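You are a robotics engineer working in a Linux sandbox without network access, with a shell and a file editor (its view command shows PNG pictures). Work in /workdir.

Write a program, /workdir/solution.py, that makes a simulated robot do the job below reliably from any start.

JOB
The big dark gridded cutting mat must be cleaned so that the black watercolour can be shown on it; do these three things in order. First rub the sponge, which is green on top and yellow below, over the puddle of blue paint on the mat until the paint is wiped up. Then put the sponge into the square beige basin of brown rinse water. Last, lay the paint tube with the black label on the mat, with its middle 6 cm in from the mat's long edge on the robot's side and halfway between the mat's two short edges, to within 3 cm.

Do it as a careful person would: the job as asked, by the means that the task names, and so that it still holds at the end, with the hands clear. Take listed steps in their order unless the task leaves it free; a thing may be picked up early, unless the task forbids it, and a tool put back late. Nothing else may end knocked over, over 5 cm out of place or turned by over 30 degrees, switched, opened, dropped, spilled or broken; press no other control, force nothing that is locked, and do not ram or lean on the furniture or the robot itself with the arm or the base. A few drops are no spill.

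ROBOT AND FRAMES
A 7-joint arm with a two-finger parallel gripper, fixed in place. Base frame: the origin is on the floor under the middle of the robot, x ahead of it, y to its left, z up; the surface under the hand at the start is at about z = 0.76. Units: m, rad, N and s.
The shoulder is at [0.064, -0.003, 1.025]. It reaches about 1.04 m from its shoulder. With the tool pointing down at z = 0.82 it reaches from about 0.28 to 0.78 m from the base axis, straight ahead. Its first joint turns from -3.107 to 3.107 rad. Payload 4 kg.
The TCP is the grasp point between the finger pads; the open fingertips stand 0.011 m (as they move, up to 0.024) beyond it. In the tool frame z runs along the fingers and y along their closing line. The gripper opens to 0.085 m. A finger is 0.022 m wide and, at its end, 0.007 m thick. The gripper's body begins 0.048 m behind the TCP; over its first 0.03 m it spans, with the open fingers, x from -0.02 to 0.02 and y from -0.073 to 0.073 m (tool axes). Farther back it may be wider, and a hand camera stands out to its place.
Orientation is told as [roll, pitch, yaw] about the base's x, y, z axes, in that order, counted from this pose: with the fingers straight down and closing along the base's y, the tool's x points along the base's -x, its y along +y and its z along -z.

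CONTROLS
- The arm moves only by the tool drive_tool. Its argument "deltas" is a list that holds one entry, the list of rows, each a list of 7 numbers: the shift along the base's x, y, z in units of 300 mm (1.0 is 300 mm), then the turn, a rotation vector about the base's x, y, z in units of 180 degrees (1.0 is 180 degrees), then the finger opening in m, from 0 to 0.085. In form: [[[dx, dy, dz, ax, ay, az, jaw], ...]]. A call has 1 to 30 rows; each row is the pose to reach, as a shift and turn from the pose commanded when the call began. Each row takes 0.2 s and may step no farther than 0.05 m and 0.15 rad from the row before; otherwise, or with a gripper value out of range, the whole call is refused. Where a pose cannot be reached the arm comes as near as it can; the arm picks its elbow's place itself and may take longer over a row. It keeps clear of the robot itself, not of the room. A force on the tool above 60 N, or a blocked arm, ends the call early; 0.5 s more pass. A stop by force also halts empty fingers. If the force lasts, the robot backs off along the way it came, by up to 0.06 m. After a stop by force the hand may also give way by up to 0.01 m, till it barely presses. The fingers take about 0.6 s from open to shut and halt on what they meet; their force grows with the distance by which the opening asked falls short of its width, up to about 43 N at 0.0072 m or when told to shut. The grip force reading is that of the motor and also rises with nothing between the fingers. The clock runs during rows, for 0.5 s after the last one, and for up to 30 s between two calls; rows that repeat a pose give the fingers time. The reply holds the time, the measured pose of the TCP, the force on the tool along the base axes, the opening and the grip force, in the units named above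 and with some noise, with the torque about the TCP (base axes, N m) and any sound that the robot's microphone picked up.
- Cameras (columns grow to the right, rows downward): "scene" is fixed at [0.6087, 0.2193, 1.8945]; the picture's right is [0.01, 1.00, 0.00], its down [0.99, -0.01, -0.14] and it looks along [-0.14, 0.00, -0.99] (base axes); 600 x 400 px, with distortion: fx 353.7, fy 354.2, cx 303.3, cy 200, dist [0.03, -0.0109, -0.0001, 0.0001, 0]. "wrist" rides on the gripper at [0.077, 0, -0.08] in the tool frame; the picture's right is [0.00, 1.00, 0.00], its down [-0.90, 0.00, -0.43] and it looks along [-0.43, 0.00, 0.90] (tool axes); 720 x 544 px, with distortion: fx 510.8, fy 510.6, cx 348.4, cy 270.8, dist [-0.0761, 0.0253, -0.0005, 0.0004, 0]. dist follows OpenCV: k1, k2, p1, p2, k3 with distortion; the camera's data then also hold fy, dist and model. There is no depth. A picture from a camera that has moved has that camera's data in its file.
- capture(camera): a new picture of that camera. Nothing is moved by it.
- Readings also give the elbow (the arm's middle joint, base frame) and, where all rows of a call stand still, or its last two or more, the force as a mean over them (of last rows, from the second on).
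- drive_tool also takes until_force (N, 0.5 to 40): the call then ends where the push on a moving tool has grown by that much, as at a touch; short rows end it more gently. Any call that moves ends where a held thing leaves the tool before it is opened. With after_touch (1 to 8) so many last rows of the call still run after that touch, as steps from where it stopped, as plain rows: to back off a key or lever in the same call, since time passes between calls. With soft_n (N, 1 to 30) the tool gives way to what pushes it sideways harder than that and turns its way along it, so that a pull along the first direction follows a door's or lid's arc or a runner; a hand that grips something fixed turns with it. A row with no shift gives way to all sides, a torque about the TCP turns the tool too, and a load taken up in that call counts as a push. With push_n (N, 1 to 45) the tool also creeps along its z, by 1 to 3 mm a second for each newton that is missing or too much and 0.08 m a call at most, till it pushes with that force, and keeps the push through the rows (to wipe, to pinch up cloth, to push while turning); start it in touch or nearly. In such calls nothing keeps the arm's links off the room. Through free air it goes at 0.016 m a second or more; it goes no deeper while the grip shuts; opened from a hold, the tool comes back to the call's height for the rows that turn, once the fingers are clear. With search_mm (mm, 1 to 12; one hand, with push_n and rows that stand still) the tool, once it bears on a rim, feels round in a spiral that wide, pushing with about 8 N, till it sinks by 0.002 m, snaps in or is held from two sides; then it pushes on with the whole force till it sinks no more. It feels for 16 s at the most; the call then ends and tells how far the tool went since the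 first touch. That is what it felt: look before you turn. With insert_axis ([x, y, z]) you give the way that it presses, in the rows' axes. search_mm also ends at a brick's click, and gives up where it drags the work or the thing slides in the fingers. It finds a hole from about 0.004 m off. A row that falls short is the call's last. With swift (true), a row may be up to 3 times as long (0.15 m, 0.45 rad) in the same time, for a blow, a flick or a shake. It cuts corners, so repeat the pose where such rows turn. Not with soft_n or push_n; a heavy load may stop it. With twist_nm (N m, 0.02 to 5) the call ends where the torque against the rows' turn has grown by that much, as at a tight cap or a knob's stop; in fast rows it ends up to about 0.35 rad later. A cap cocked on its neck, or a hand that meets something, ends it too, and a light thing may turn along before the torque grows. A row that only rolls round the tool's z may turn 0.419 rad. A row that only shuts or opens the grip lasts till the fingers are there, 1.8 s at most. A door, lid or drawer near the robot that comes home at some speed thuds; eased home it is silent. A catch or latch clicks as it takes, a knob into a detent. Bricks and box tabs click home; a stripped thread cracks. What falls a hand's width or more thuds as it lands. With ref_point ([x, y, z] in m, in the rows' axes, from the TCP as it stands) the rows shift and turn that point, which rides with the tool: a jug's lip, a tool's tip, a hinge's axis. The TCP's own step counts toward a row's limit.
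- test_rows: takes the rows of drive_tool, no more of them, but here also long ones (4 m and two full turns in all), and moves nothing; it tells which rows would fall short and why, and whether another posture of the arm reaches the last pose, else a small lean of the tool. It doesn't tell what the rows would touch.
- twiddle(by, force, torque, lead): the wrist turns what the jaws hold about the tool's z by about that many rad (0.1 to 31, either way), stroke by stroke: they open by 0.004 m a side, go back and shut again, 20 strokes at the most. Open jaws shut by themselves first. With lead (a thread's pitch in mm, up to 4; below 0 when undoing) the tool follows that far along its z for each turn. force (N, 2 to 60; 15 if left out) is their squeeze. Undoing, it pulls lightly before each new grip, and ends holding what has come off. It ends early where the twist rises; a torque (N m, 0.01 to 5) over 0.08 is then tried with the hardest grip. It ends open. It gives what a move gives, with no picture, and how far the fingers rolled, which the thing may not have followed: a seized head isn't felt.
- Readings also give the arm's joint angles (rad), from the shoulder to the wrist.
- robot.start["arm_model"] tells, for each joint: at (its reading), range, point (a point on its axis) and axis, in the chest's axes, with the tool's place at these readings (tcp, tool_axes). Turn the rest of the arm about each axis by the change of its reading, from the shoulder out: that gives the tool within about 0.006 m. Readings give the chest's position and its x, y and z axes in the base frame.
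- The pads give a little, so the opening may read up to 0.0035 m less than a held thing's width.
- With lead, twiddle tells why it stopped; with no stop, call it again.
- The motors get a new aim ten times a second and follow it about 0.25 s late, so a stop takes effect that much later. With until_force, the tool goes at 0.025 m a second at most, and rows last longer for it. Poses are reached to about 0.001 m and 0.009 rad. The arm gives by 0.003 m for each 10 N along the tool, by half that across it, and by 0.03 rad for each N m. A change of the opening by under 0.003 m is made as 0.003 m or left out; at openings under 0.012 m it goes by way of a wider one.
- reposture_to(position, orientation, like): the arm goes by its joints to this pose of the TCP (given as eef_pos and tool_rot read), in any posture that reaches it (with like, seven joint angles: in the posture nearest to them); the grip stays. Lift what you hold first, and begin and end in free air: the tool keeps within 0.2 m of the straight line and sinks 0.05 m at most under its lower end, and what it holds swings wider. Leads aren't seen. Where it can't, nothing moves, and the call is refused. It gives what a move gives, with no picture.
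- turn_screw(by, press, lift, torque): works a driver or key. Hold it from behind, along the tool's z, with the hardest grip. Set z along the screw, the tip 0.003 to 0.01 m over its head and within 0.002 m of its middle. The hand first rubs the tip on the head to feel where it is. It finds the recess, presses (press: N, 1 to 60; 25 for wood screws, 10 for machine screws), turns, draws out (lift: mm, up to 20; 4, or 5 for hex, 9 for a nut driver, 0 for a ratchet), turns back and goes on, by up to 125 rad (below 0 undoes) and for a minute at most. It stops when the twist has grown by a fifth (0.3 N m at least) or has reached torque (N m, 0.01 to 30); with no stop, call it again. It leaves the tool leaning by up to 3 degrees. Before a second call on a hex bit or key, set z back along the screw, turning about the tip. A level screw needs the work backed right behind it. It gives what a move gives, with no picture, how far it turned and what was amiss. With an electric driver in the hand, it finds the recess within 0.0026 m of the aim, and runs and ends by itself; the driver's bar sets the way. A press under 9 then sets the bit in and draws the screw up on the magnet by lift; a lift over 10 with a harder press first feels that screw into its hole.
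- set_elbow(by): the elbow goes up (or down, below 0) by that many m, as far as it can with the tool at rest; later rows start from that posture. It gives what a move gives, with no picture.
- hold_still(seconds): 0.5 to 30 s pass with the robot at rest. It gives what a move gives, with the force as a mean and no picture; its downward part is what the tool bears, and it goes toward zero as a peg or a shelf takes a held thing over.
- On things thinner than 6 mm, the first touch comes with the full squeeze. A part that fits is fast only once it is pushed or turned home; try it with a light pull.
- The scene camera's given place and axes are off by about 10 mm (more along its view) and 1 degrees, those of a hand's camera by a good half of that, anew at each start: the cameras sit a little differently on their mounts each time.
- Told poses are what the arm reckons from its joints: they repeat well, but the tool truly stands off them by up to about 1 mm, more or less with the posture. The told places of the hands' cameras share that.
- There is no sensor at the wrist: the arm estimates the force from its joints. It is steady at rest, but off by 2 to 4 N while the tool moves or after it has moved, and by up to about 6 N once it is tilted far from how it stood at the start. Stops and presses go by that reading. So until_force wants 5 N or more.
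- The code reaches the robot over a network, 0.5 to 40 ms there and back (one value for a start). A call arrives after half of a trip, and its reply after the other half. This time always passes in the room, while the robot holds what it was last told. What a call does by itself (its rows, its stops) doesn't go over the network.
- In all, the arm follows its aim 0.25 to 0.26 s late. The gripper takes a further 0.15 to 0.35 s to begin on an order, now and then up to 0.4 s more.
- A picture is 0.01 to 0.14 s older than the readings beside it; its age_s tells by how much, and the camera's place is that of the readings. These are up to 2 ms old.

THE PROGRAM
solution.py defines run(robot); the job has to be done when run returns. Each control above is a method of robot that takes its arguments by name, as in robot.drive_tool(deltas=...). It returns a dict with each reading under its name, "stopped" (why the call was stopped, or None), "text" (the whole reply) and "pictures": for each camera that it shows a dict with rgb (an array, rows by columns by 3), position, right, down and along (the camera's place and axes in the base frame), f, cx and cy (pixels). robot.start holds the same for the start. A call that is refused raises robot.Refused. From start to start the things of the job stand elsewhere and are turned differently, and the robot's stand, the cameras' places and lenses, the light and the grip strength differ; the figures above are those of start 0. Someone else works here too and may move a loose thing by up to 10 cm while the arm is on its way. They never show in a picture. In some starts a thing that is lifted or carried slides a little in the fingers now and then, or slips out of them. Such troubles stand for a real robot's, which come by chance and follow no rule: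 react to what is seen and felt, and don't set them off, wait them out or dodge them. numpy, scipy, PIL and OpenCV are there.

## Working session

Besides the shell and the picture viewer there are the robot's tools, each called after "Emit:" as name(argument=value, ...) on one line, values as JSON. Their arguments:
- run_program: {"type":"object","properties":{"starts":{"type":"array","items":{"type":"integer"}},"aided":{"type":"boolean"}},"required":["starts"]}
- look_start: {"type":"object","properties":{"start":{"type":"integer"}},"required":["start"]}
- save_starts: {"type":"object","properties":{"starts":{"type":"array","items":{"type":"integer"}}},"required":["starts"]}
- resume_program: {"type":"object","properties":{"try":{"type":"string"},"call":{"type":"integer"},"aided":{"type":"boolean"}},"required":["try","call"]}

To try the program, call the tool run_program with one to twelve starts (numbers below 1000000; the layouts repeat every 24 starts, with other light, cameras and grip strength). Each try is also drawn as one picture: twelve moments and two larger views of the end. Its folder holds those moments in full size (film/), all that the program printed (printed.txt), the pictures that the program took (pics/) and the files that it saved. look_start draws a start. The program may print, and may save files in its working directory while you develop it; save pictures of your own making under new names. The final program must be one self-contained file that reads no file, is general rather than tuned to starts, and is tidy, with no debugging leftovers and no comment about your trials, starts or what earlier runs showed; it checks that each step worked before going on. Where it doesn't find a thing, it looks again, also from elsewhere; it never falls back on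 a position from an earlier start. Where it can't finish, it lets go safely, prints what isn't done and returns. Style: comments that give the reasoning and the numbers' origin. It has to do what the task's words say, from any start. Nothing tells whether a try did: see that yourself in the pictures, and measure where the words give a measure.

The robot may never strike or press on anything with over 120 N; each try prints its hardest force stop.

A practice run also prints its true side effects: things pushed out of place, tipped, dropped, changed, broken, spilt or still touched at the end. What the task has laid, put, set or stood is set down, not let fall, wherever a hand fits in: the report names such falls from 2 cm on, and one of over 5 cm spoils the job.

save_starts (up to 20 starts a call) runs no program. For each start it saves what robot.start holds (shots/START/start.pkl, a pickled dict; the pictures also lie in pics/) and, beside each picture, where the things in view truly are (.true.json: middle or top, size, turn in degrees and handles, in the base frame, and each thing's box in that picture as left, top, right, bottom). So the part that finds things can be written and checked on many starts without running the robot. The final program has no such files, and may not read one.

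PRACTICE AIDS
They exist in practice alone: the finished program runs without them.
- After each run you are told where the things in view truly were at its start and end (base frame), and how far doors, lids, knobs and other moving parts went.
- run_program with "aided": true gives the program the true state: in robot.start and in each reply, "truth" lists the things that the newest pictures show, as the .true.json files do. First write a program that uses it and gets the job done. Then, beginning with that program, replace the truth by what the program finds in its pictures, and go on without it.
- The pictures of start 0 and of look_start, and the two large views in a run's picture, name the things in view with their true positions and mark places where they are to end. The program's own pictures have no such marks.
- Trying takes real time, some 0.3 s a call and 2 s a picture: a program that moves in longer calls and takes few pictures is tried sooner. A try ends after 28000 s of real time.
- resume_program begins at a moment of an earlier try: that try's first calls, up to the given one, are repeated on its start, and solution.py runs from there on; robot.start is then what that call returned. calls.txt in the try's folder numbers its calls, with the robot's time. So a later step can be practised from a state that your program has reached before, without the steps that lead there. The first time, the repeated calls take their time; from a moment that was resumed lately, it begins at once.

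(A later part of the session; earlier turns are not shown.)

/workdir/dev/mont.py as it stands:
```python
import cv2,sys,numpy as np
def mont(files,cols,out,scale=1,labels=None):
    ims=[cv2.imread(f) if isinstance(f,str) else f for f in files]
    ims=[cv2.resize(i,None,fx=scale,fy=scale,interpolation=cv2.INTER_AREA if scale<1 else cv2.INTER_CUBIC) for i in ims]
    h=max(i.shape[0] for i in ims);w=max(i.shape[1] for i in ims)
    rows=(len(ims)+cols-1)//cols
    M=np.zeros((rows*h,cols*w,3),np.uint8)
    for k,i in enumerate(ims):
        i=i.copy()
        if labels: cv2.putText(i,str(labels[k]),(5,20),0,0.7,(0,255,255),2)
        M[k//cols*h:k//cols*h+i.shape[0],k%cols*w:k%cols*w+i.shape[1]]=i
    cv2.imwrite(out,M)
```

Emit:
look_start(start=5)

```text
clock: 0.0
eef_pos: [0.4588, -0.0289, 1.0545]
tool_rot: [0.0, 0.0, 0.002]
ft_force: [0.0, 0.0, 0.0]
wrist_torque: [0.0, 0.0, 0.0]
grip_width: 0.0851
finger_force: 0.0
joint angles: [0.881, 0.585, 1.595, 1.604, -0.585, 1.557, -2.414]
elbow: [0.2201, 0.1759, 1.3719]
chest position: [-0.0001, 0.0002, 1.0249]
chest axes: [[1.0, 0.0004, 0.0], [-0.0004, 1.0, 0.0], [0.0, 0.0, 1.0]]
pictures: runs/003_start5/pics/000_scene.png, runs/003_start5/pics/000_wrist.png
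```

View /workdir/runs/003_start5/pics/000_wrist.png

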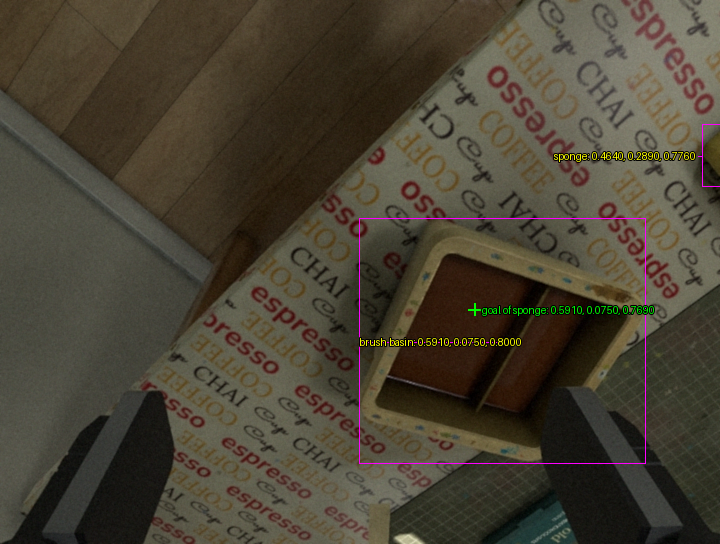

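```bash
cd /workdir; cat > dev/base.py <<'E'
import numpy as np, cv2, time
from scipy.spatial.transform import Rotation as Rot
DOWN=np.diag([-1.,1.,-1.])
AX=np.array([0.06,0,1.025])
def unit(a): return np.array([np.cos(a),np.sin(a),0.])
def azim(p): return np.arctan2(p[1]-AX[1],p[0]-AX[0])
def tool(yaw,lean=0.):
    # lean>0: fingers point toward the camera's side
    return Rot.from_euler('z',yaw).as_matrix()@Rot.from_euler('y',lean).as_matrix()@DOWN
def rpy(R): return Rot.from_matrix(R@DOWN.T).as_euler('xyz')
class Arm:
    def __init__(s,robot):
        s.r=robot; s.take(robot.start); s.jaw=0.085
    def take(s,rep):
        s.rep=rep; s.p=np.array(rep['eef_pos']); s.R=Rot.from_euler('xyz',rep['tool_rot']).as_matrix()@DOWN
        return rep
    def rows(s,way,step=0.04,turn=0.13):
        rows=[];p0,R0,j0=s.p,s.R,s.jaw
        for p,R,j in way:
            rv=Rot.from_matrix(R@R0.T).as_rotvec()
            n=int(max(1,np.ceil(np.linalg.norm(p-p0)/step),np.ceil(np.linalg.norm(rv)/turn)))
            for k in range(1,n+1):
                rows.append((p0+(p-p0)*k/n,Rot.from_rotvec(rv*k/n).as_matrix()@R0,j))
            p0,R0=p,R
        return rows
    def drive(s,rows,**kw):
        while rows:
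            part,rows=rows[:20 if len(rows)>30 else 30],rows[20 if len(rows)>30 else 30:]
            d=[[*((p-s.p)/0.3),*(Rot.from_matrix(R@s.R.T).as_rotvec()/np.pi),j] for p,R,j in part]
            t=time.time()
            s.take(s.r.drive_tool(deltas=[[[float(x) for x in r] for r in d]],**kw)); s.jaw=part[-1][2]
            print('drive',len(d),np.round(s.p,4),np.round(s.p-part[-1][0],4),s.rep['joint angles'],'F',s.rep['ft_force'],'w',s.rep['grip_width'],s.rep['finger_force'],s.rep['stopped'],list(s.rep.get('pictures',{})),round(time.time()-t,1))
            if s.rep['stopped']: break
        return s.rep
    def go(s,p,R=None,jaw=None,step=0.04,**kw):
        return s.drive(s.rows([(np.array(p,float),s.R if R is None else R,s.jaw if jaw is None else jaw)],step),**kw)
    def repost(s,p,R):
        az=azim(p); yaw=rpy(R)[2]
        like=[az,0.5,0,1.3,0,1.3,(yaw-az)%(2*np.pi)-np.pi]
        s.take(s.r.reposture_to(position=[float(x) for x in p],orientation=[float(x) for x in rpy(R)],like=[float(x) for x in like]))
        print('repost',s.rep['text'])
    def cam_at(s,c,R):
        return np.array(c)-R@np.array([0.077,0,-0.08])
E
cat dev/base.py > solution.py; cat >> solution.py <<'E'
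def run(robot):
    a=Arm(robot)
    T={t['name']:t for t in robot.start['truth']}
    print(robot.start['truth'])
    m=np.array(T['cutting mat']['top']); n=unit(np.pi/4); l=unit(3*np.pi/4)
    e=m-0.19*n; e[2]=0
    L=np.radians(25)
    c=e-0.08*n+[0,0,1.13]; R=tool(azim(c)-np.pi,-L)
    a.repost(a.cam_at(c,R),R)
    r=robot.capture(camera='wrist'); print(r['text'], r.keys())
    for s,dy in [(0.15,0.9),(0.38,0),(-0.15,-0.9),(-0.36,0)]:
        c=e-0.08*n+s*l+[0,0,1.13]; R=tool(azim(c)-np.pi+dy,-L)
        a.go(a.cam_at(c,R),R)
        if 'wrist' not in a.rep.get('pictures',{}): robot.capture(camera='wrist')
    print(a.rep['text'])
    b=np.array(T['brush basin']['centre']); by=np.radians(T['brush basin']['yaw'])
    for off,yaw,le in [((0,0),0,L),((0.07,0),0,L),((0,0.07),0,L),((-0.07,0),0,L),((0,-0.07),0,L)]:
        c=b+unit(by)*off[0]+unit(by+np.pi/2)*off[1]; c[2]=1.04; R=tool(azim(b)-np.pi,-le)
        a.go(a.cam_at(c,R),R)
        if 'wrist' not in a.rep.get('pictures',{}): robot.capture(camera='wrist')
    for name in ['sponge','black paint tube']:
        c=np.array(T[name]['centre']); c[2]=0.99; R=tool(azim(c)-np.pi,-L)
        a.go(a.cam_at(c,R),R)
        if 'wrist' not in a.rep.get('pictures',{}): robot.capture(camera='wrist')
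    c=e+0.11*l+0.05*n+[0,0,0.99];R=tool(azim(c)-np.pi,-L)
    a.go(a.cam_at(c,R),R)
    if 'wrist' not in a.rep.get('pictures',{}): robot.capture(camera='wrist')
    # hand seen from the side, for the fingers' outline
    R=tool(np.pi/4-np.pi,-np.pi/2)
    a.go([0.45,0.25,1.15],R); a.go([0.62,0.25,1.5],R)
    for j in [0.085,0.06,0.04,0.015]:
        a.drive([(a.p,a.R,j)]*4)
        robot.capture(camera='scene')
E
```

```text
(no output)
```

Emit:
run_program(starts=[0], aided=true)

```text
start 0: the program ran to its end; ended at 34 s after 36 calls; force stops 0; side effects: sponge was laid on the spill, not wiped over it; picture: runs/004_start0/film.png
truly, at the start (base frame, m): sponge middle [0.403, 0.352, 0.776]; brush basin middle [0.493, 0.179, 0.8], turned 140.0 degrees; black paint tube middle [0.316, 0.429, 0.764], turned -45.0 degrees; cutting mat top [0.601, 0.53, 0.762], turned -45.0 degrees; tube cap middle [0.342, 0.455, 0.768], turned -45.0 degrees; white paint tube middle [0.249, 0.507, 0.764], turned -25.0 degrees; tube cap middle [0.264, 0.54, 0.768], turned -25.0 degrees
truly, at the end (base frame, m): sponge middle [0.403, 0.352, 0.776]; brush basin middle [0.493, 0.179, 0.8], turned 140.0 degrees; black paint tube middle [0.316, 0.429, 0.764], turned -45.0 degrees; cutting mat top [0.601, 0.53, 0.762], turned -45.0 degrees; white paint tube middle [0.249, 0.507, 0.764], turned -25.0 degrees
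truly, parts that move: watercolour set lid turns from 0 (shut) to 184 (open) degrees: -0 at the start, -0 to -0 on the way, -0 at the end
th: 0.0852
finger_force: 0.0
joint angles: [0.375, 0.668, -0.021, 0.838, 0.049, 2.049, 0.087]
elbow: [0.3051, 0.0912, 1.355]
out of reach, approached as far as the arm can: row 10 (row 10: joint 6 at its end (1 is at the shoulder); short by 0.009 m and 0.035 rad)
joints allow a turn about the tool's z of: [3.316, -2.967]
chest position: [0.0, -0.0, 1.0247]
chest axes: [[1.0, 0.0, 0.0], [0.0, 1.0, 0.0], [0.0, 0.0, 1.0]]
drive 4 [0.3969 0.1387 0.9994] [-0.0004 -0.0007 -0.0006] [0.377, 0.504, -0.026, 1.436, 0.016, 1.641, -0.009] F [0.5, -1.5, 0.2] w 0.0852 0.1 None [] 1.1
drive 2 [0.3437 0.1852 1.0003] [0.0001 0.0008 0.0003] [0.482, 0.442, -0.065, 1.538, -0.035, 1.592, -0.143] F [0.7, -1.8, 1.8] w 0.0852 0.1 None [] 0.9
drive 3 [0.3519 0.0852 1.0005] [-0.0004 -0.0006  0.0005] [0.3, 0.368, -0.012, 1.651, 0.031, 1.557, 0.068] F [-0.6, -1.0, 0.8] w 0.0852 0.0 None [] 1.1
drive 3 [0.4518 0.0938 0.9992] [ 0.0009 -0.0006 -0.0008] [0.271, 0.588, 0.005, 1.29, 0.045, 1.698, 0.119] F [0.4, -2.9, -0.1] w 0.0852 0.0 None [] 1.0
drive 3 [0.4425 0.1948 1.0004] [0.0002 0.0018 0.0004] [0.44, 0.654, -0.028, 1.168, -0.009, 1.758, -0.07] F [0.5, -2.9, 1.2] w 0.0852 0.1 None [] 1.0
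drive 4 [0.3299 0.2763 0.9498] [-0.0008 -0.0015 -0.0002] [0.698, 0.606, -0.161, 1.442, 0.068, 1.536, -0.065] F [0.8, -2.6, 2.3] w 0.0852 0.0 None [] 1.1
drive 3 [0.2627 0.3404 0.9497] [-0.0002  0.0004 -0.0003] [0.895, 0.637, -0.234, 1.395, 0.105, 1.562, -0.113] F [-1.4, -0.4, 0.2] w 0.0852 0.1 None [] 1.0
drive 4 [0.3641 0.4249 0.9509] [0.0002 0.0003 0.0009] [0.887, 0.958, -0.183, 0.742, 0.119, 1.888, -0.058] F [-0.8, -2.8, -0.6] w 0.0852 0.0 None [] 1.1
drive 9 [0.3714 0.41   0.9668] [-0.0786  0.16   -0.1832] [0.916, 1.007, -0.007, 0.613, 0.005, 2.046, 0.021] F [-1.1, -1.3, 1.0] w 0.0852 0.1 None [] 0.9
drive 16 [0.3727 0.4099 0.97  ] [-0.2473  0.1599 -0.53  ] [0.941, 1.007, 0.084, 0.599, -0.054, 2.059, 0.054] F [-0.2, -2.9, -0.2] w 0.0852 0.0 None [] 0.8
drive 4 [0.3727 0.4097 0.97  ] [ 0.     -0.0002  0.    ] [0.941, 1.007, 0.084, 0.6, -0.054, 2.059, 0.054] F [-0.1, -2.8, 0.0] w 0.0852 0.1 None [] 1.0
drive 4 [0.3727 0.4097 0.97  ] [0. 0. 0.] [0.937, 1.007, 0.084, 0.6, -0.058, 2.059, 0.047] F [-0.3, -2.6, 0.6] w 0.06 0.1 None [] 1.3
drive 4 [0.3727 0.4097 0.97  ] [0. 0. 0.] [0.937, 1.007, 0.084, 0.6, -0.058, 2.059, 0.047] F [-0.2, -2.6, 0.7] w 0.04 0.0 None [] 1.3
drive 4 [0.3727 0.4097 0.97  ] [0. 0. 0.] [0.937, 1.007, 0.084, 0.6, -0.058, 2.059, 0.047] F [-0.4, -2.6, 0.4] w 0.0152 0.0 None [] 1.3
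```

```bash
cd /workdir; ls runs/004_start0 runs/004_start0/pics; head -c 5000 runs/004_start0/printed.txt; cd dev; python3 -c "
from mont import *
import glob
f=sorted(glob.glob('../runs/004_start0/pics/*wrist.png'))
print(f)
mont(f[1:7],3,'m1.png',0.9)
mont(f[7:],3,'m2.png',0.9)
"
```

```text
runs/004_start0:
calls.txt
film
film.png
pics
printed.txt
solution.py

runs/004_start0/pics:
000_scene.json
000_scene.png
000_wrist.json
000_wrist.png
003_wrist.json
003_wrist.png
005_wrist.json
005_wrist.png
007_wrist.json
007_wrist.png
010_wrist.json
010_wrist.png
012_wrist.json
012_wrist.png
014_wrist.json
014_wrist.png
017_wrist.json
017_wrist.png
019_wrist.json
019_wrist.png
021_wrist.json
021_wrist.png
023_wrist.json
023_wrist.png
025_wrist.json
025_wrist.png
028_wrist.json
028_wrist.png
030_wrist.json
030_wrist.png
034_scene.json
034_scene.png
036_scene.json
036_scene.png
038_scene.json
038_scene.png
040_scene.json
040_scene.png
[{'name': 'sponge', 'centre': [0.403, 0.352, 0.776], 'corners': [[0.455, 0.368, 0.763], [0.369, 0.394, 0.777], [0.351, 0.337, 0.763], [0.437, 0.31, 0.763]], 'top_z': 0.792}, {'name': 'brush basin', 'centre': [0.493, 0.179, 0.8], 'size': [0.16, 0.158, 0.08], 'yaw': 140.0, 'tilt': 0, 'foot_top_z': [0.76, 0.84]}, {'name': 'black paint tube', 'centre': [0.316, 0.429, 0.764], 'size': [0.019, 0.013, 0.074], 'yaw': -45.0, 'tilt': 84, 'foot_top_z': [0.754, 0.774]}, {'name': 'cutting mat', 'top': [0.601, 0.53, 0.762], 'size': [0.6, 0.34], 'yaw': -45.0}, {'name': 'tube cap', 'centre': [0.342, 0.455, 0.768], 'size': [0.011, 0.011, 0.009], 'yaw': -45.0, 'tilt': 84, 'foot_top_z': [0.762, 0.774]}, {'name': 'white paint tube', 'centre': [0.249, 0.507, 0.764], 'size': [0.019, 0.013, 0.074], 'yaw': -25.0, 'tilt': 84, 'foot_top_z': [0.754, 0.774]}, {'name': 'tube cap',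 'centre': [0.264, 0.54, 0.768], 'size': [0.011, 0.011, 0.009], 'yaw': -25.0, 'tilt': 84, 'foot_top_z': [0.762, 0.774]}]
repost clock: 6.9
eef_pos: [0.3356, 0.2669, 1.0896]
tool_rot: [0.0, -0.438, -2.372]
ft_force: [-1.2, -1.5, 0.9]
wrist_torque: [0.2, -0.09, -0.06]
grip_width: 0.0852
finger_force: 0.1
joint angles: [0.778, 0.499, 0.021, 1.15, -0.005, 1.932, 0.01]
elbow: [0.2069, 0.1372, 1.394]
chest position: [0.0, -0.0, 1.0247]
chest axes: [[1.0, 0.0, 0.0], [0.0, 1.0, 0.0], [0.0, 0.0, 1.0]]
taken dict_keys(['stopped', 'text', 'taken', 'truth', 'pictures'])
drive 10 [0.3439 0.3503 1.0906] [-0.0003  0.0006  0.0006] [0.981, 0.545, -0.246, 1.089, 0.436, 1.834, 0.806] F [0.1, -2.0, -1.4] w 0.0852 0.1 None [] 2.0
drive 7 [0.2171 0.4406 1.0914] [ 0.0895 -0.0645  0.0014] [1.4, 0.707, 0.213, 0.778, 0.052, 2.054, 0.463] F [1.5, -2.7, -0.9] w 0.0852 0.1 None [] 1.9
drive 17 [0.2348 0.4265 1.0935] [-0.1871  0.1505  0.0035] [1.283, 0.684, 0.098, 0.801, 0.063, 2.051, 0.3] F [-0.2, -2.2, -1.1] w 0.0852 0.1 None [] 0.9
drive 13 [0.4803 0.1599 1.0921] [-0.0817  0.0897  0.0021] [0.375, 0.668, -0.021, 0.838, 0.049, 2.049, 0.087] F [-0.4, -2.2, 1.3] w 0.0852 0.0 None [] 2.4
clock: 15.8
eef_pos: [0.4803, 0.1599, 1.0921]
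tool_rot: [0.0, -0.417, -2.674]
ft_force: [-0.4, -2.2, 1.3]
wrist_torque: [0.24, -0.08, -0.09]
grip_width: 0.0852
finger_force: 0.0
joint angles: [0.375, 0.668, -0.021, 0.838, 0.049, 2.049, 0.087]
elbow: [0.3051, 0.0912, 1.355]
out of reach, approached as far as the arm can: row 10 (row 10: joint 6 at its end (1 is at the shoulder); short by 0.009 m and 0.035 rad)
joints allow a turn about the tool's z of: [3.316, -2.967]
chest position: [0.0, -0.0, 1.0247]
chest axes: [[1.0, 0.0, 0.0], [0.0, 1.0, 0.0], [0.0, 0.0, 1.0]]
drive 4 [0.3969 0.1387 0.9994] [-0.0004 -0.0007 -0.0006] [0.377, 0.504, -0.026, 1.436, 0.016, 1.641, -0.009] F [0.5, -1.5, 0.2] w 0.0852 0.1 None [] 1.1
drive 2 [0.3437 0.1852 1.0003] [0.0001 0.0008 0.0003] [0.482, 0.442, -0.065, 1.538, -0.035, 1.592, -0.143] F [0.7, -1.8, 1.8] w 0.0852 0.1 None [] 0.9
drive 3 [0.3519 0.0852 1.0005] [-0.0004 -0.0006  0.0005] [0.3, 0.368, -0.012, 1.651, 0.031, 1.557, 0.068] F [-0.6, -1.0, 0.8] w 0.0852 0.0 None [] 1.1
drive 3 [0.4518 0.0938 0.9992] [ 0.0009 -0.0006 -0.0008] [0.271, 0.588, 0.005, 1.29, 0.045, 1.698, 0.119] F [0.4, -2.9, -0.1] w 0.0852 0.0 None [] 1.0
drive 3 [0.4425 0.1948 1.0004] [0.0002 0.0018 0.0004] [0.44, 0.654, -0.028, 1.168, -0.009, 1.758, -0.07] F [0.5, -2.9, 1.2] w 0.0852 0.1 None [] 1.0
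drive 4 [0.3299 0.2763 0.9498] [-0.0008 -0.0015 -0.0002] [0.698, 0.606, -0.161, 1.442, 0.068, 1.536, -0.065] F [0.8, -2.6, 2.3] w 0.0852 0.0 None [] 1.1
drive 3 [0.2627 0.3404 0.9497] [-0.0002  0.0004 -0.0003] [0.895, 0.637, -0.234, 1.395, 0.105, 1.562, -0.113] F [-1.4, -0.4, 0.2] w 0.0852 0.1 None [] 1.0
drive 4 [0.3641 0.4249 0.9509] [0.0002 0.0003 0.0009] [0.887, 0.958, -0.183, 0.742, 0.119, 1.888, -0.058] F [-0.8, -2.8, -0.6] w 0.0852 0.0 None [] 1.1
drive 9 [0.3714 0.41   0.9668] [-0.0786  0.16   -0.1832] [0.916, 1.007, -0.007, 0.613, 0.005, 2.046, 0.021] F [-1.1, -1.3, 1.0] w 0.0852 0.1 None [] 0.9
drive 16 [0.3727 0.4099 0.97  ] [-0.2473  0.1599 -0.53  ] [0.941, 1.007, 0.084, 0.599, -0.054, 2.059, 0.054] F [-0.2, -2.9, -0.2] w 0.0852 0.0 None [] 0.8
drive 4 [0.3727 0.4097 0.97  ] [ 0.     -0.0002  0.    ] [0.941, 1.007, 0.084, 0.6, -0.054, 2.059, 0.054] F [-0.1, -2.8, 0.0] w 0.0852 0.1 None [] 1.0
drive 4 [0.3727 0.4097 0.97  ] [0. 0. 0.] [0.937, 1.007, 0.084, 0.6, -0.058, 2.059, 0.047] F [-0.3, -2.6, 0.6] w 0.06 0.1 None [] 1.3
drive 4 [0.3727 0.4097 0.97  ] [0. 0. 0.] [0.937, 1.007, 0.084, 0.6, -0.058, 2.059, 0.047] F [-0.2, -2.6, 0.7] w 0.04 0.0 None [] 1.3
drive 4 [0.3727 0.4097 0.97  ] [0. 0. 0.] [0.937, 1.007, 0.084, 0.6, -0.058, 2.059, 0.047] F [-0.4, -2.6, 0.4] w 0.0152 0.0 None [] 1.3
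['../runs/004_start0/pics/000_wrist.png', '../runs/004_start0/pics/003_wrist.png', '../runs/004_start0/pics/005_wrist.png', '../runs/004_start0/pics/007_wrist.png', '../runs/004_start0/pics/010_wrist.png', '../runs/004_start0/pics/012_wrist.png', '../runs/004_start0/pics/014_wrist.png', '../runs/004_start0/pics/017_wrist.png', '../runs/004_start0/pics/019_wrist.png', '../runs/004_start0/pics/021_wrist.png', '../runs/004_start0/pics/023_wrist.png', '../runs/004_start0/pics/025_wrist.png', '../runs/004_start0/pics/028_wrist.png', '../runs/004_start0/pics/030_wrist.png']
```

View /workdir/dev/m1.png

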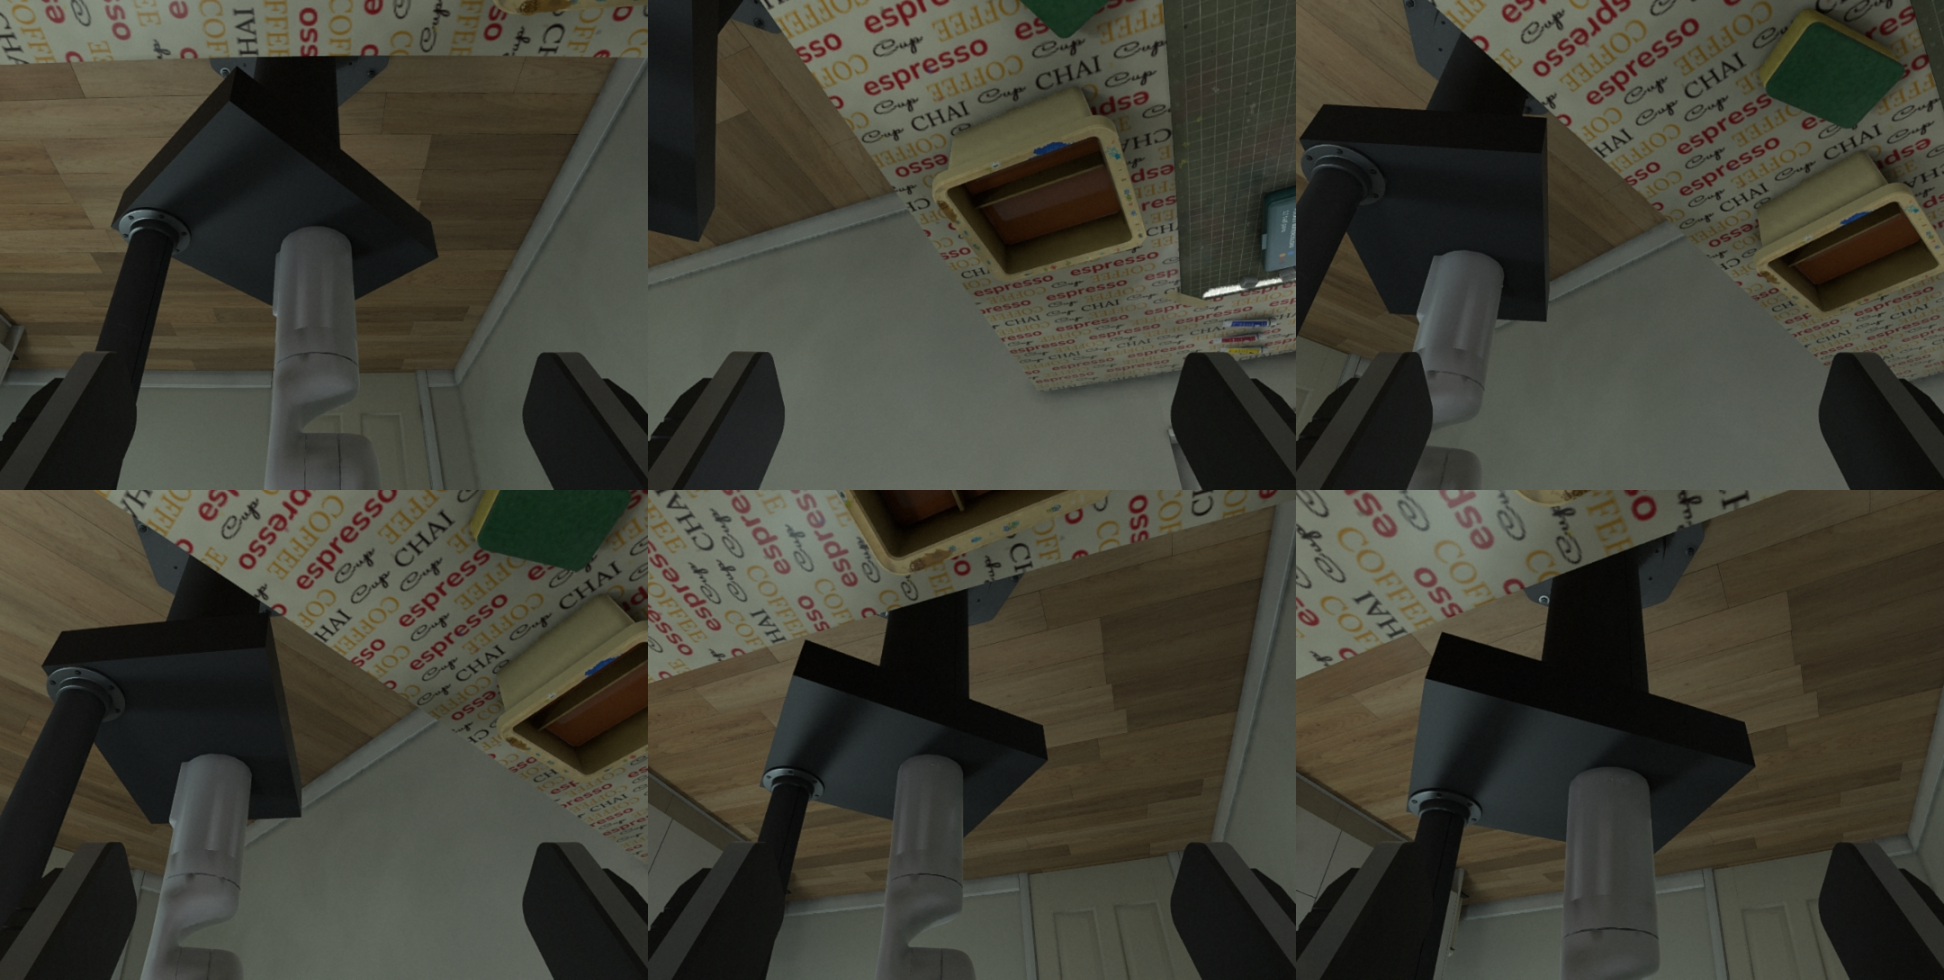

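View /workdir/dev/m2.png

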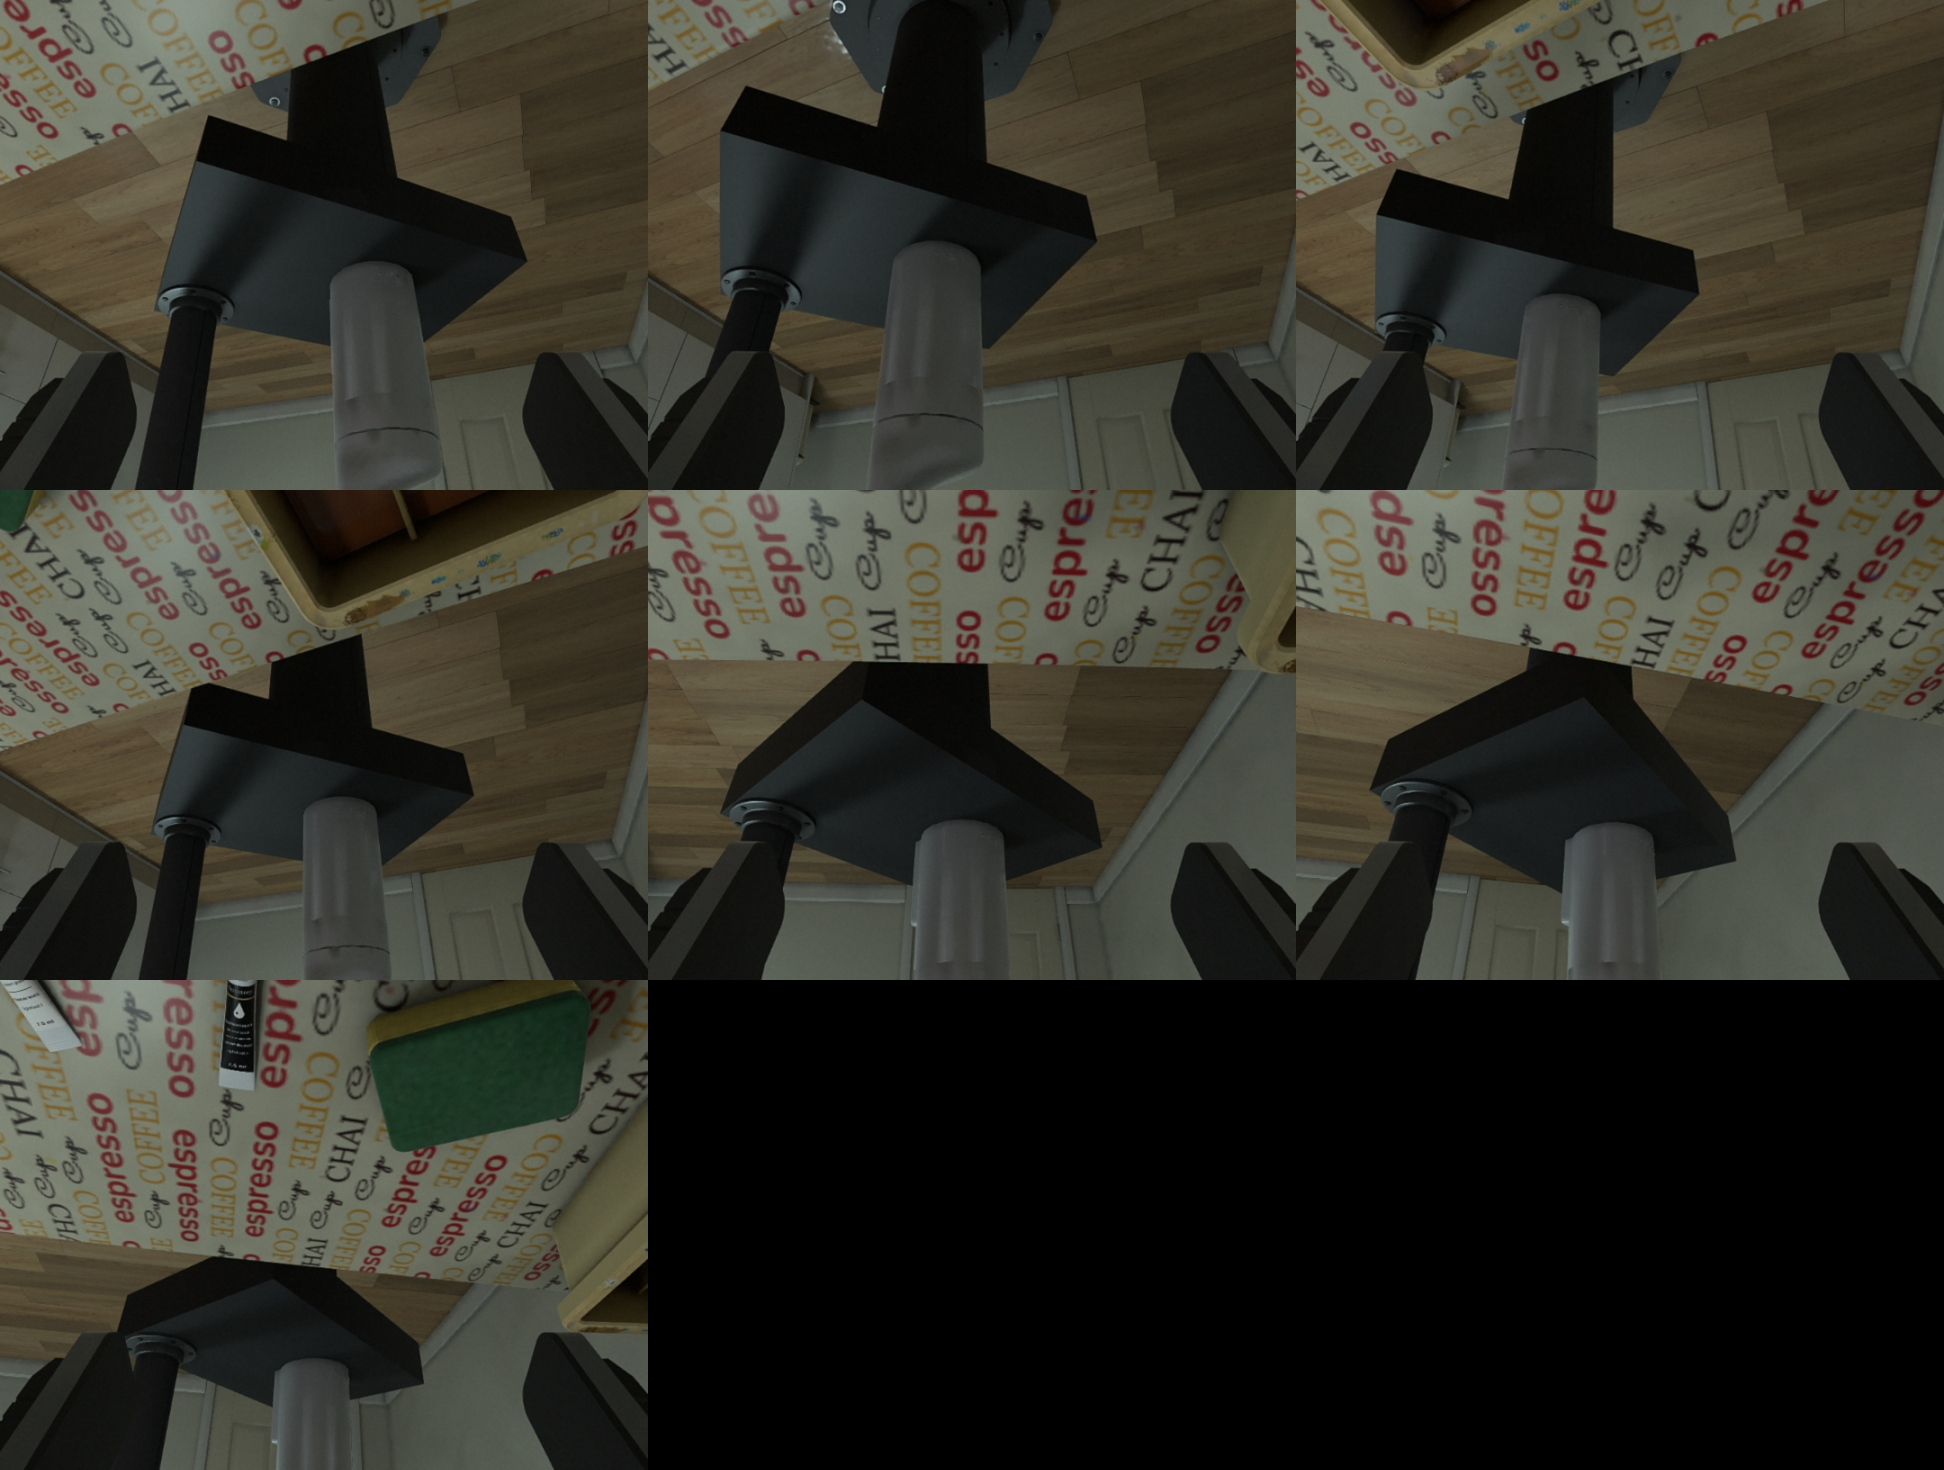

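```bash
cd /workdir; sed -i 's/,-L)/,L)/g; s/,-le)/,le)/; s/-np.pi,-np.pi\/2)/-np.pi,np.pi\/2)/' solution.py; python3 - <<'E'
s=open('/workdir/solution.py').read()
s=s.replace("a.go([0.45,0.25,1.15],R); a.go([0.62,0.25,1.5],R)","R=tool(0.33-np.pi,np.pi/2); a.go([0.65,0.25,1.2],R); a.go([0.66,0.22,1.62],R)")
open('/workdir/solution.py','w').write(s)
E
```

```text
(no output)
```

Emit:
run_program(starts=[0], aided=true)

```text
start 0: the program ran to its end; ended at 40 s after 36 calls; force stops 0; side effects: sponge was laid on the spill, not wiped over it; picture: runs/005_start0/film.png
truly, at the start (base frame, m): sponge middle [0.403, 0.352, 0.776]; brush basin middle [0.493, 0.179, 0.8], turned 140.0 degrees; black paint tube middle [0.316, 0.429, 0.764], turned -45.0 degrees; cutting mat top [0.601, 0.53, 0.762], turned -45.0 degrees; tube cap middle [0.342, 0.455, 0.768], turned -45.0 degrees; white paint tube middle [0.249, 0.507, 0.764], turned -25.0 degrees; tube cap middle [0.264, 0.54, 0.768], turned -25.0 degrees
truly, at the end (base frame, m): sponge middle [0.403, 0.352, 0.776]; brush basin middle [0.493, 0.179, 0.8], turned 140.0 degrees; black paint tube middle [0.316, 0.429, 0.764], turned -45.0 degrees; cutting mat top [0.601, 0.53, 0.762], turned -45.0 degrees
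truly, parts that move: watercolour set lid turns from 0 (shut) to 184 (open) degrees: -0 at the start, -0 to -0 on the way, -0 at the end
ool_rot: [0.0, 0.44, -3.0]
ft_force: [1.3, 0.8, -4.4]
wrist_torque: [-0.14, -0.09, -0.1]
grip_width: 0.0852
finger_force: 0.0
joint angles: [0.045, 0.368, -0.126, 1.573, 0.072, 0.764, -0.051]
elbow: [0.2111, 0.0012, 1.418]
joints allow a turn about the tool's z of: [3.84, -3.84]
chest position: [0.0, -0.0, 1.0247]
chest axes: [[1.0, 0.0, 0.0], [0.0, 1.0, 0.0], [0.0, 0.0, 1.0]]
drive 6 [0.4593 0.1656 0.9349] [-0.0005  0.0003 -0.0001] [0.222, 0.199, -0.197, 2.162, 0.14, 0.349, -0.138] F [1.3, -1.1, -2.1] w 0.0852 0.1 None [] 1.4
drive 2 [0.4063 0.2109 0.9347] [ 0.0002  0.0006 -0.0003] [0.515, 0.145, -0.115, 2.231, 0.335, 0.36, -0.527] F [1.2, -1.6, -1.3] w 0.0852 0.1 None [] 0.8
drive 3 [0.4149 0.1116 0.9346] [ 0.0001 -0.     -0.0004] [-0.246, 0.091, -0.518, 2.311, -0.059, 0.318, 0.187] F [-0.5, -0.8, -2.3] w 0.0852 0.0 None [] 1.1
drive 3 [0.5142 0.1203 0.9346] [ 0.0008  0.     -0.0004] [-0.113, 0.3, -0.393, 2.042, 0.122, 0.396, 0.056] F [0.8, -1.1, -2.7] w 0.0852 0.0 None [] 1.1
drive 3 [0.5045 0.2194 0.9356] [-0.0002  0.0005  0.0006] [0.319, 0.325, -0.209, 1.981, 0.295, 0.419, -0.358] F [0.9, -1.3, -1.7] w 0.0852 0.1 None [] 1.1
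drive 5 [0.3773 0.3256 0.8848] [-0.0006 -0.0006 -0.0002] [0.607, 0.358, -0.232, 2.171, 0.421, 0.202, -0.4] F [0.6, -2.7, -1.8] w 0.0852 0.0 None [] 1.8
drive 3 [0.2974 0.3978 0.8852] [-0.0002 -0.0003  0.0002] [0.836, 0.372, -0.248, 2.143, 0.459, 0.223, -0.44] F [1.3, -1.7, -0.5] w 0.0852 0.1 None [] 1.0
drive 4 [0.4044 0.4801 0.8848] [ 0.0011  0.0006 -0.0002] [0.726, 0.604, -0.325, 1.728, 0.445, 0.429, -0.375] F [1.2, -3.0, -2.3] w 0.0852 0.0 None [] 1.3
drive 12 [0.6499 0.2491 1.201 ] [-0.0001 -0.0009  0.001 ] [1.201, 0.379, 0.962, 2.126, 0.079, -0.798, -0.368] F [0.4, -0.6, -6.9] w 0.0852 0.1 None [] 2.6
drive 11 [0.6594 0.2216 1.6181] [-0.0006  0.0016 -0.0019] [1.086, 0.229, 1.133, 0.82, -0.602, 0.667, 0.271] F [0.9, -1.3, -6.3] w 0.0852 0.0 None [] 2.3
drive 4 [0.6593 0.2204 1.619 ] [-0.0001 -0.0012  0.0009] [1.091, 0.225, 1.133, 0.829, -0.6, 0.656, 0.274] F [1.6, -1.3, -6.2] w 0.0852 0.1 None [] 1.8
drive 4 [0.6593 0.2204 1.619 ] [0. 0. 0.] [1.091, 0.225, 1.133, 0.829, -0.6, 0.656, 0.274] F [1.7, -1.2, -6.3] w 0.06 0.0 None [] 1.5
drive 4 [0.6592 0.2204 1.619 ] [-0.0001  0.      0.    ] [1.091, 0.225, 1.133, 0.829, -0.6, 0.656, 0.274] F [1.7, -0.9, -6.5] w 0.04 0.0 None [] 1.8
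drive 4 [0.6593 0.2203 1.619 ] [ 0.0001 -0.0001  0.    ] [1.091, 0.225, 1.133, 0.829, -0.6, 0.656, 0.274] F [1.6, -1.2, -6.4] w 0.0152 0.1 None [] 1.8
```

```bash
cd /workdir; R=$(ls -d runs/*| tail -1); grep drive $R/printed.txt | cut -c1-170; cd dev; python3 -c "
from mont import *
import glob
f=sorted(glob.glob('../$R/pics/*wrist.png'))
mont(f[1:7],3,'m1.png',0.9)
mont(f[7:]+sorted(glob.glob('../$R/pics/*scene.png'))[2:4],3,'m2.png',0.9)
"
```

```text
drive 10 [0.3177 0.4111 1.0255] [-0.0003 -0.0009  0.0005] [0.25, 0.412, -0.721, 1.618, -0.134, 0.995, 1.136] F [1.8, -3.7, 0.3] w 0.0852 0.1 None [] 2.0
drive 7 [0.1358 0.5725 1.0253] [-0.0008  0.0004  0.0003] [1.388, 0.372, -0.072, 1.562, 0.047, 0.77, -0.044] F [2.7, -3.6, -0.1] w 0.0852 0.1 None [] 1.8
drive 15 [0.4838 0.2477 1.0246] [ 0.0004 -0.0002 -0.0004] [1.189, 0.36, 0.576, 1.63, 0.222, 1.012, -1.19] F [0.0, 0.8, -4.4] w 0.0852 0.1 None [] 2.8
drive 6 [0.6292 0.0792 1.0254] [ 0.0002 -0.0003  0.0004] [0.045, 0.368, -0.126, 1.573, 0.072, 0.764, -0.051] F [1.3, 0.8, -4.4] w 0.0852 0.0 None [] 1.4
drive 6 [0.4593 0.1656 0.9349] [-0.0005  0.0003 -0.0001] [0.222, 0.199, -0.197, 2.162, 0.14, 0.349, -0.138] F [1.3, -1.1, -2.1] w 0.0852 0.1 None [] 1.4
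drive 2 [0.4063 0.2109 0.9347] [ 0.0002  0.0006 -0.0003] [0.515, 0.145, -0.115, 2.231, 0.335, 0.36, -0.527] F [1.2, -1.6, -1.3] w 0.0852 0.1 None [] 0.8
drive 3 [0.4149 0.1116 0.9346] [ 0.0001 -0.     -0.0004] [-0.246, 0.091, -0.518, 2.311, -0.059, 0.318, 0.187] F [-0.5, -0.8, -2.3] w 0.0852 0.0 None [] 1.1
drive 3 [0.5142 0.1203 0.9346] [ 0.0008  0.     -0.0004] [-0.113, 0.3, -0.393, 2.042, 0.122, 0.396, 0.056] F [0.8, -1.1, -2.7] w 0.0852 0.0 None [] 1.1
drive 3 [0.5045 0.2194 0.9356] [-0.0002  0.0005  0.0006] [0.319, 0.325, -0.209, 1.981, 0.295, 0.419, -0.358] F [0.9, -1.3, -1.7] w 0.0852 0.1 None [] 1.1
drive 5 [0.3773 0.3256 0.8848] [-0.0006 -0.0006 -0.0002] [0.607, 0.358, -0.232, 2.171, 0.421, 0.202, -0.4] F [0.6, -2.7, -1.8] w 0.0852 0.0 None [] 1.8
drive 3 [0.2974 0.3978 0.8852] [-0.0002 -0.0003  0.0002] [0.836, 0.372, -0.248, 2.143, 0.459, 0.223, -0.44] F [1.3, -1.7, -0.5] w 0.0852 0.1 None [] 1.0
drive 4 [0.4044 0.4801 0.8848] [ 0.0011  0.0006 -0.0002] [0.726, 0.604, -0.325, 1.728, 0.445, 0.429, -0.375] F [1.2, -3.0, -2.3] w 0.0852 0.0 None [] 1.3
drive 12 [0.6499 0.2491 1.201 ] [-0.0001 -0.0009  0.001 ] [1.201, 0.379, 0.962, 2.126, 0.079, -0.798, -0.368] F [0.4, -0.6, -6.9] w 0.0852 0.1 None [] 2.6
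drive 11 [0.6594 0.2216 1.6181] [-0.0006  0.0016 -0.0019] [1.086, 0.229, 1.133, 0.82, -0.602, 0.667, 0.271] F [0.9, -1.3, -6.3] w 0.0852 0.0 None [] 2.3
drive 4 [0.6593 0.2204 1.619 ] [-0.0001 -0.0012  0.0009] [1.091, 0.225, 1.133, 0.829, -0.6, 0.656, 0.274] F [1.6, -1.3, -6.2] w 0.0852 0.1 None [] 1.8
drive 4 [0.6593 0.2204 1.619 ] [0. 0. 0.] [1.091, 0.225, 1.133, 0.829, -0.6, 0.656, 0.274] F [1.7, -1.2, -6.3] w 0.06 0.0 None [] 1.5
drive 4 [0.6592 0.2204 1.619 ] [-0.0001  0.      0.    ] [1.091, 0.225, 1.133, 0.829, -0.6, 0.656, 0.274] F [1.7, -0.9, -6.5] w 0.04 0.0 None [] 1.8
drive 4 [0.6593 0.2203 1.619 ] [ 0.0001 -0.0001  0.    ] [1.091, 0.225, 1.133, 0.829, -0.6, 0.656, 0.274] F [1.6, -1.2, -6.4] w 0.0152 0.1 None [] 1.8
```

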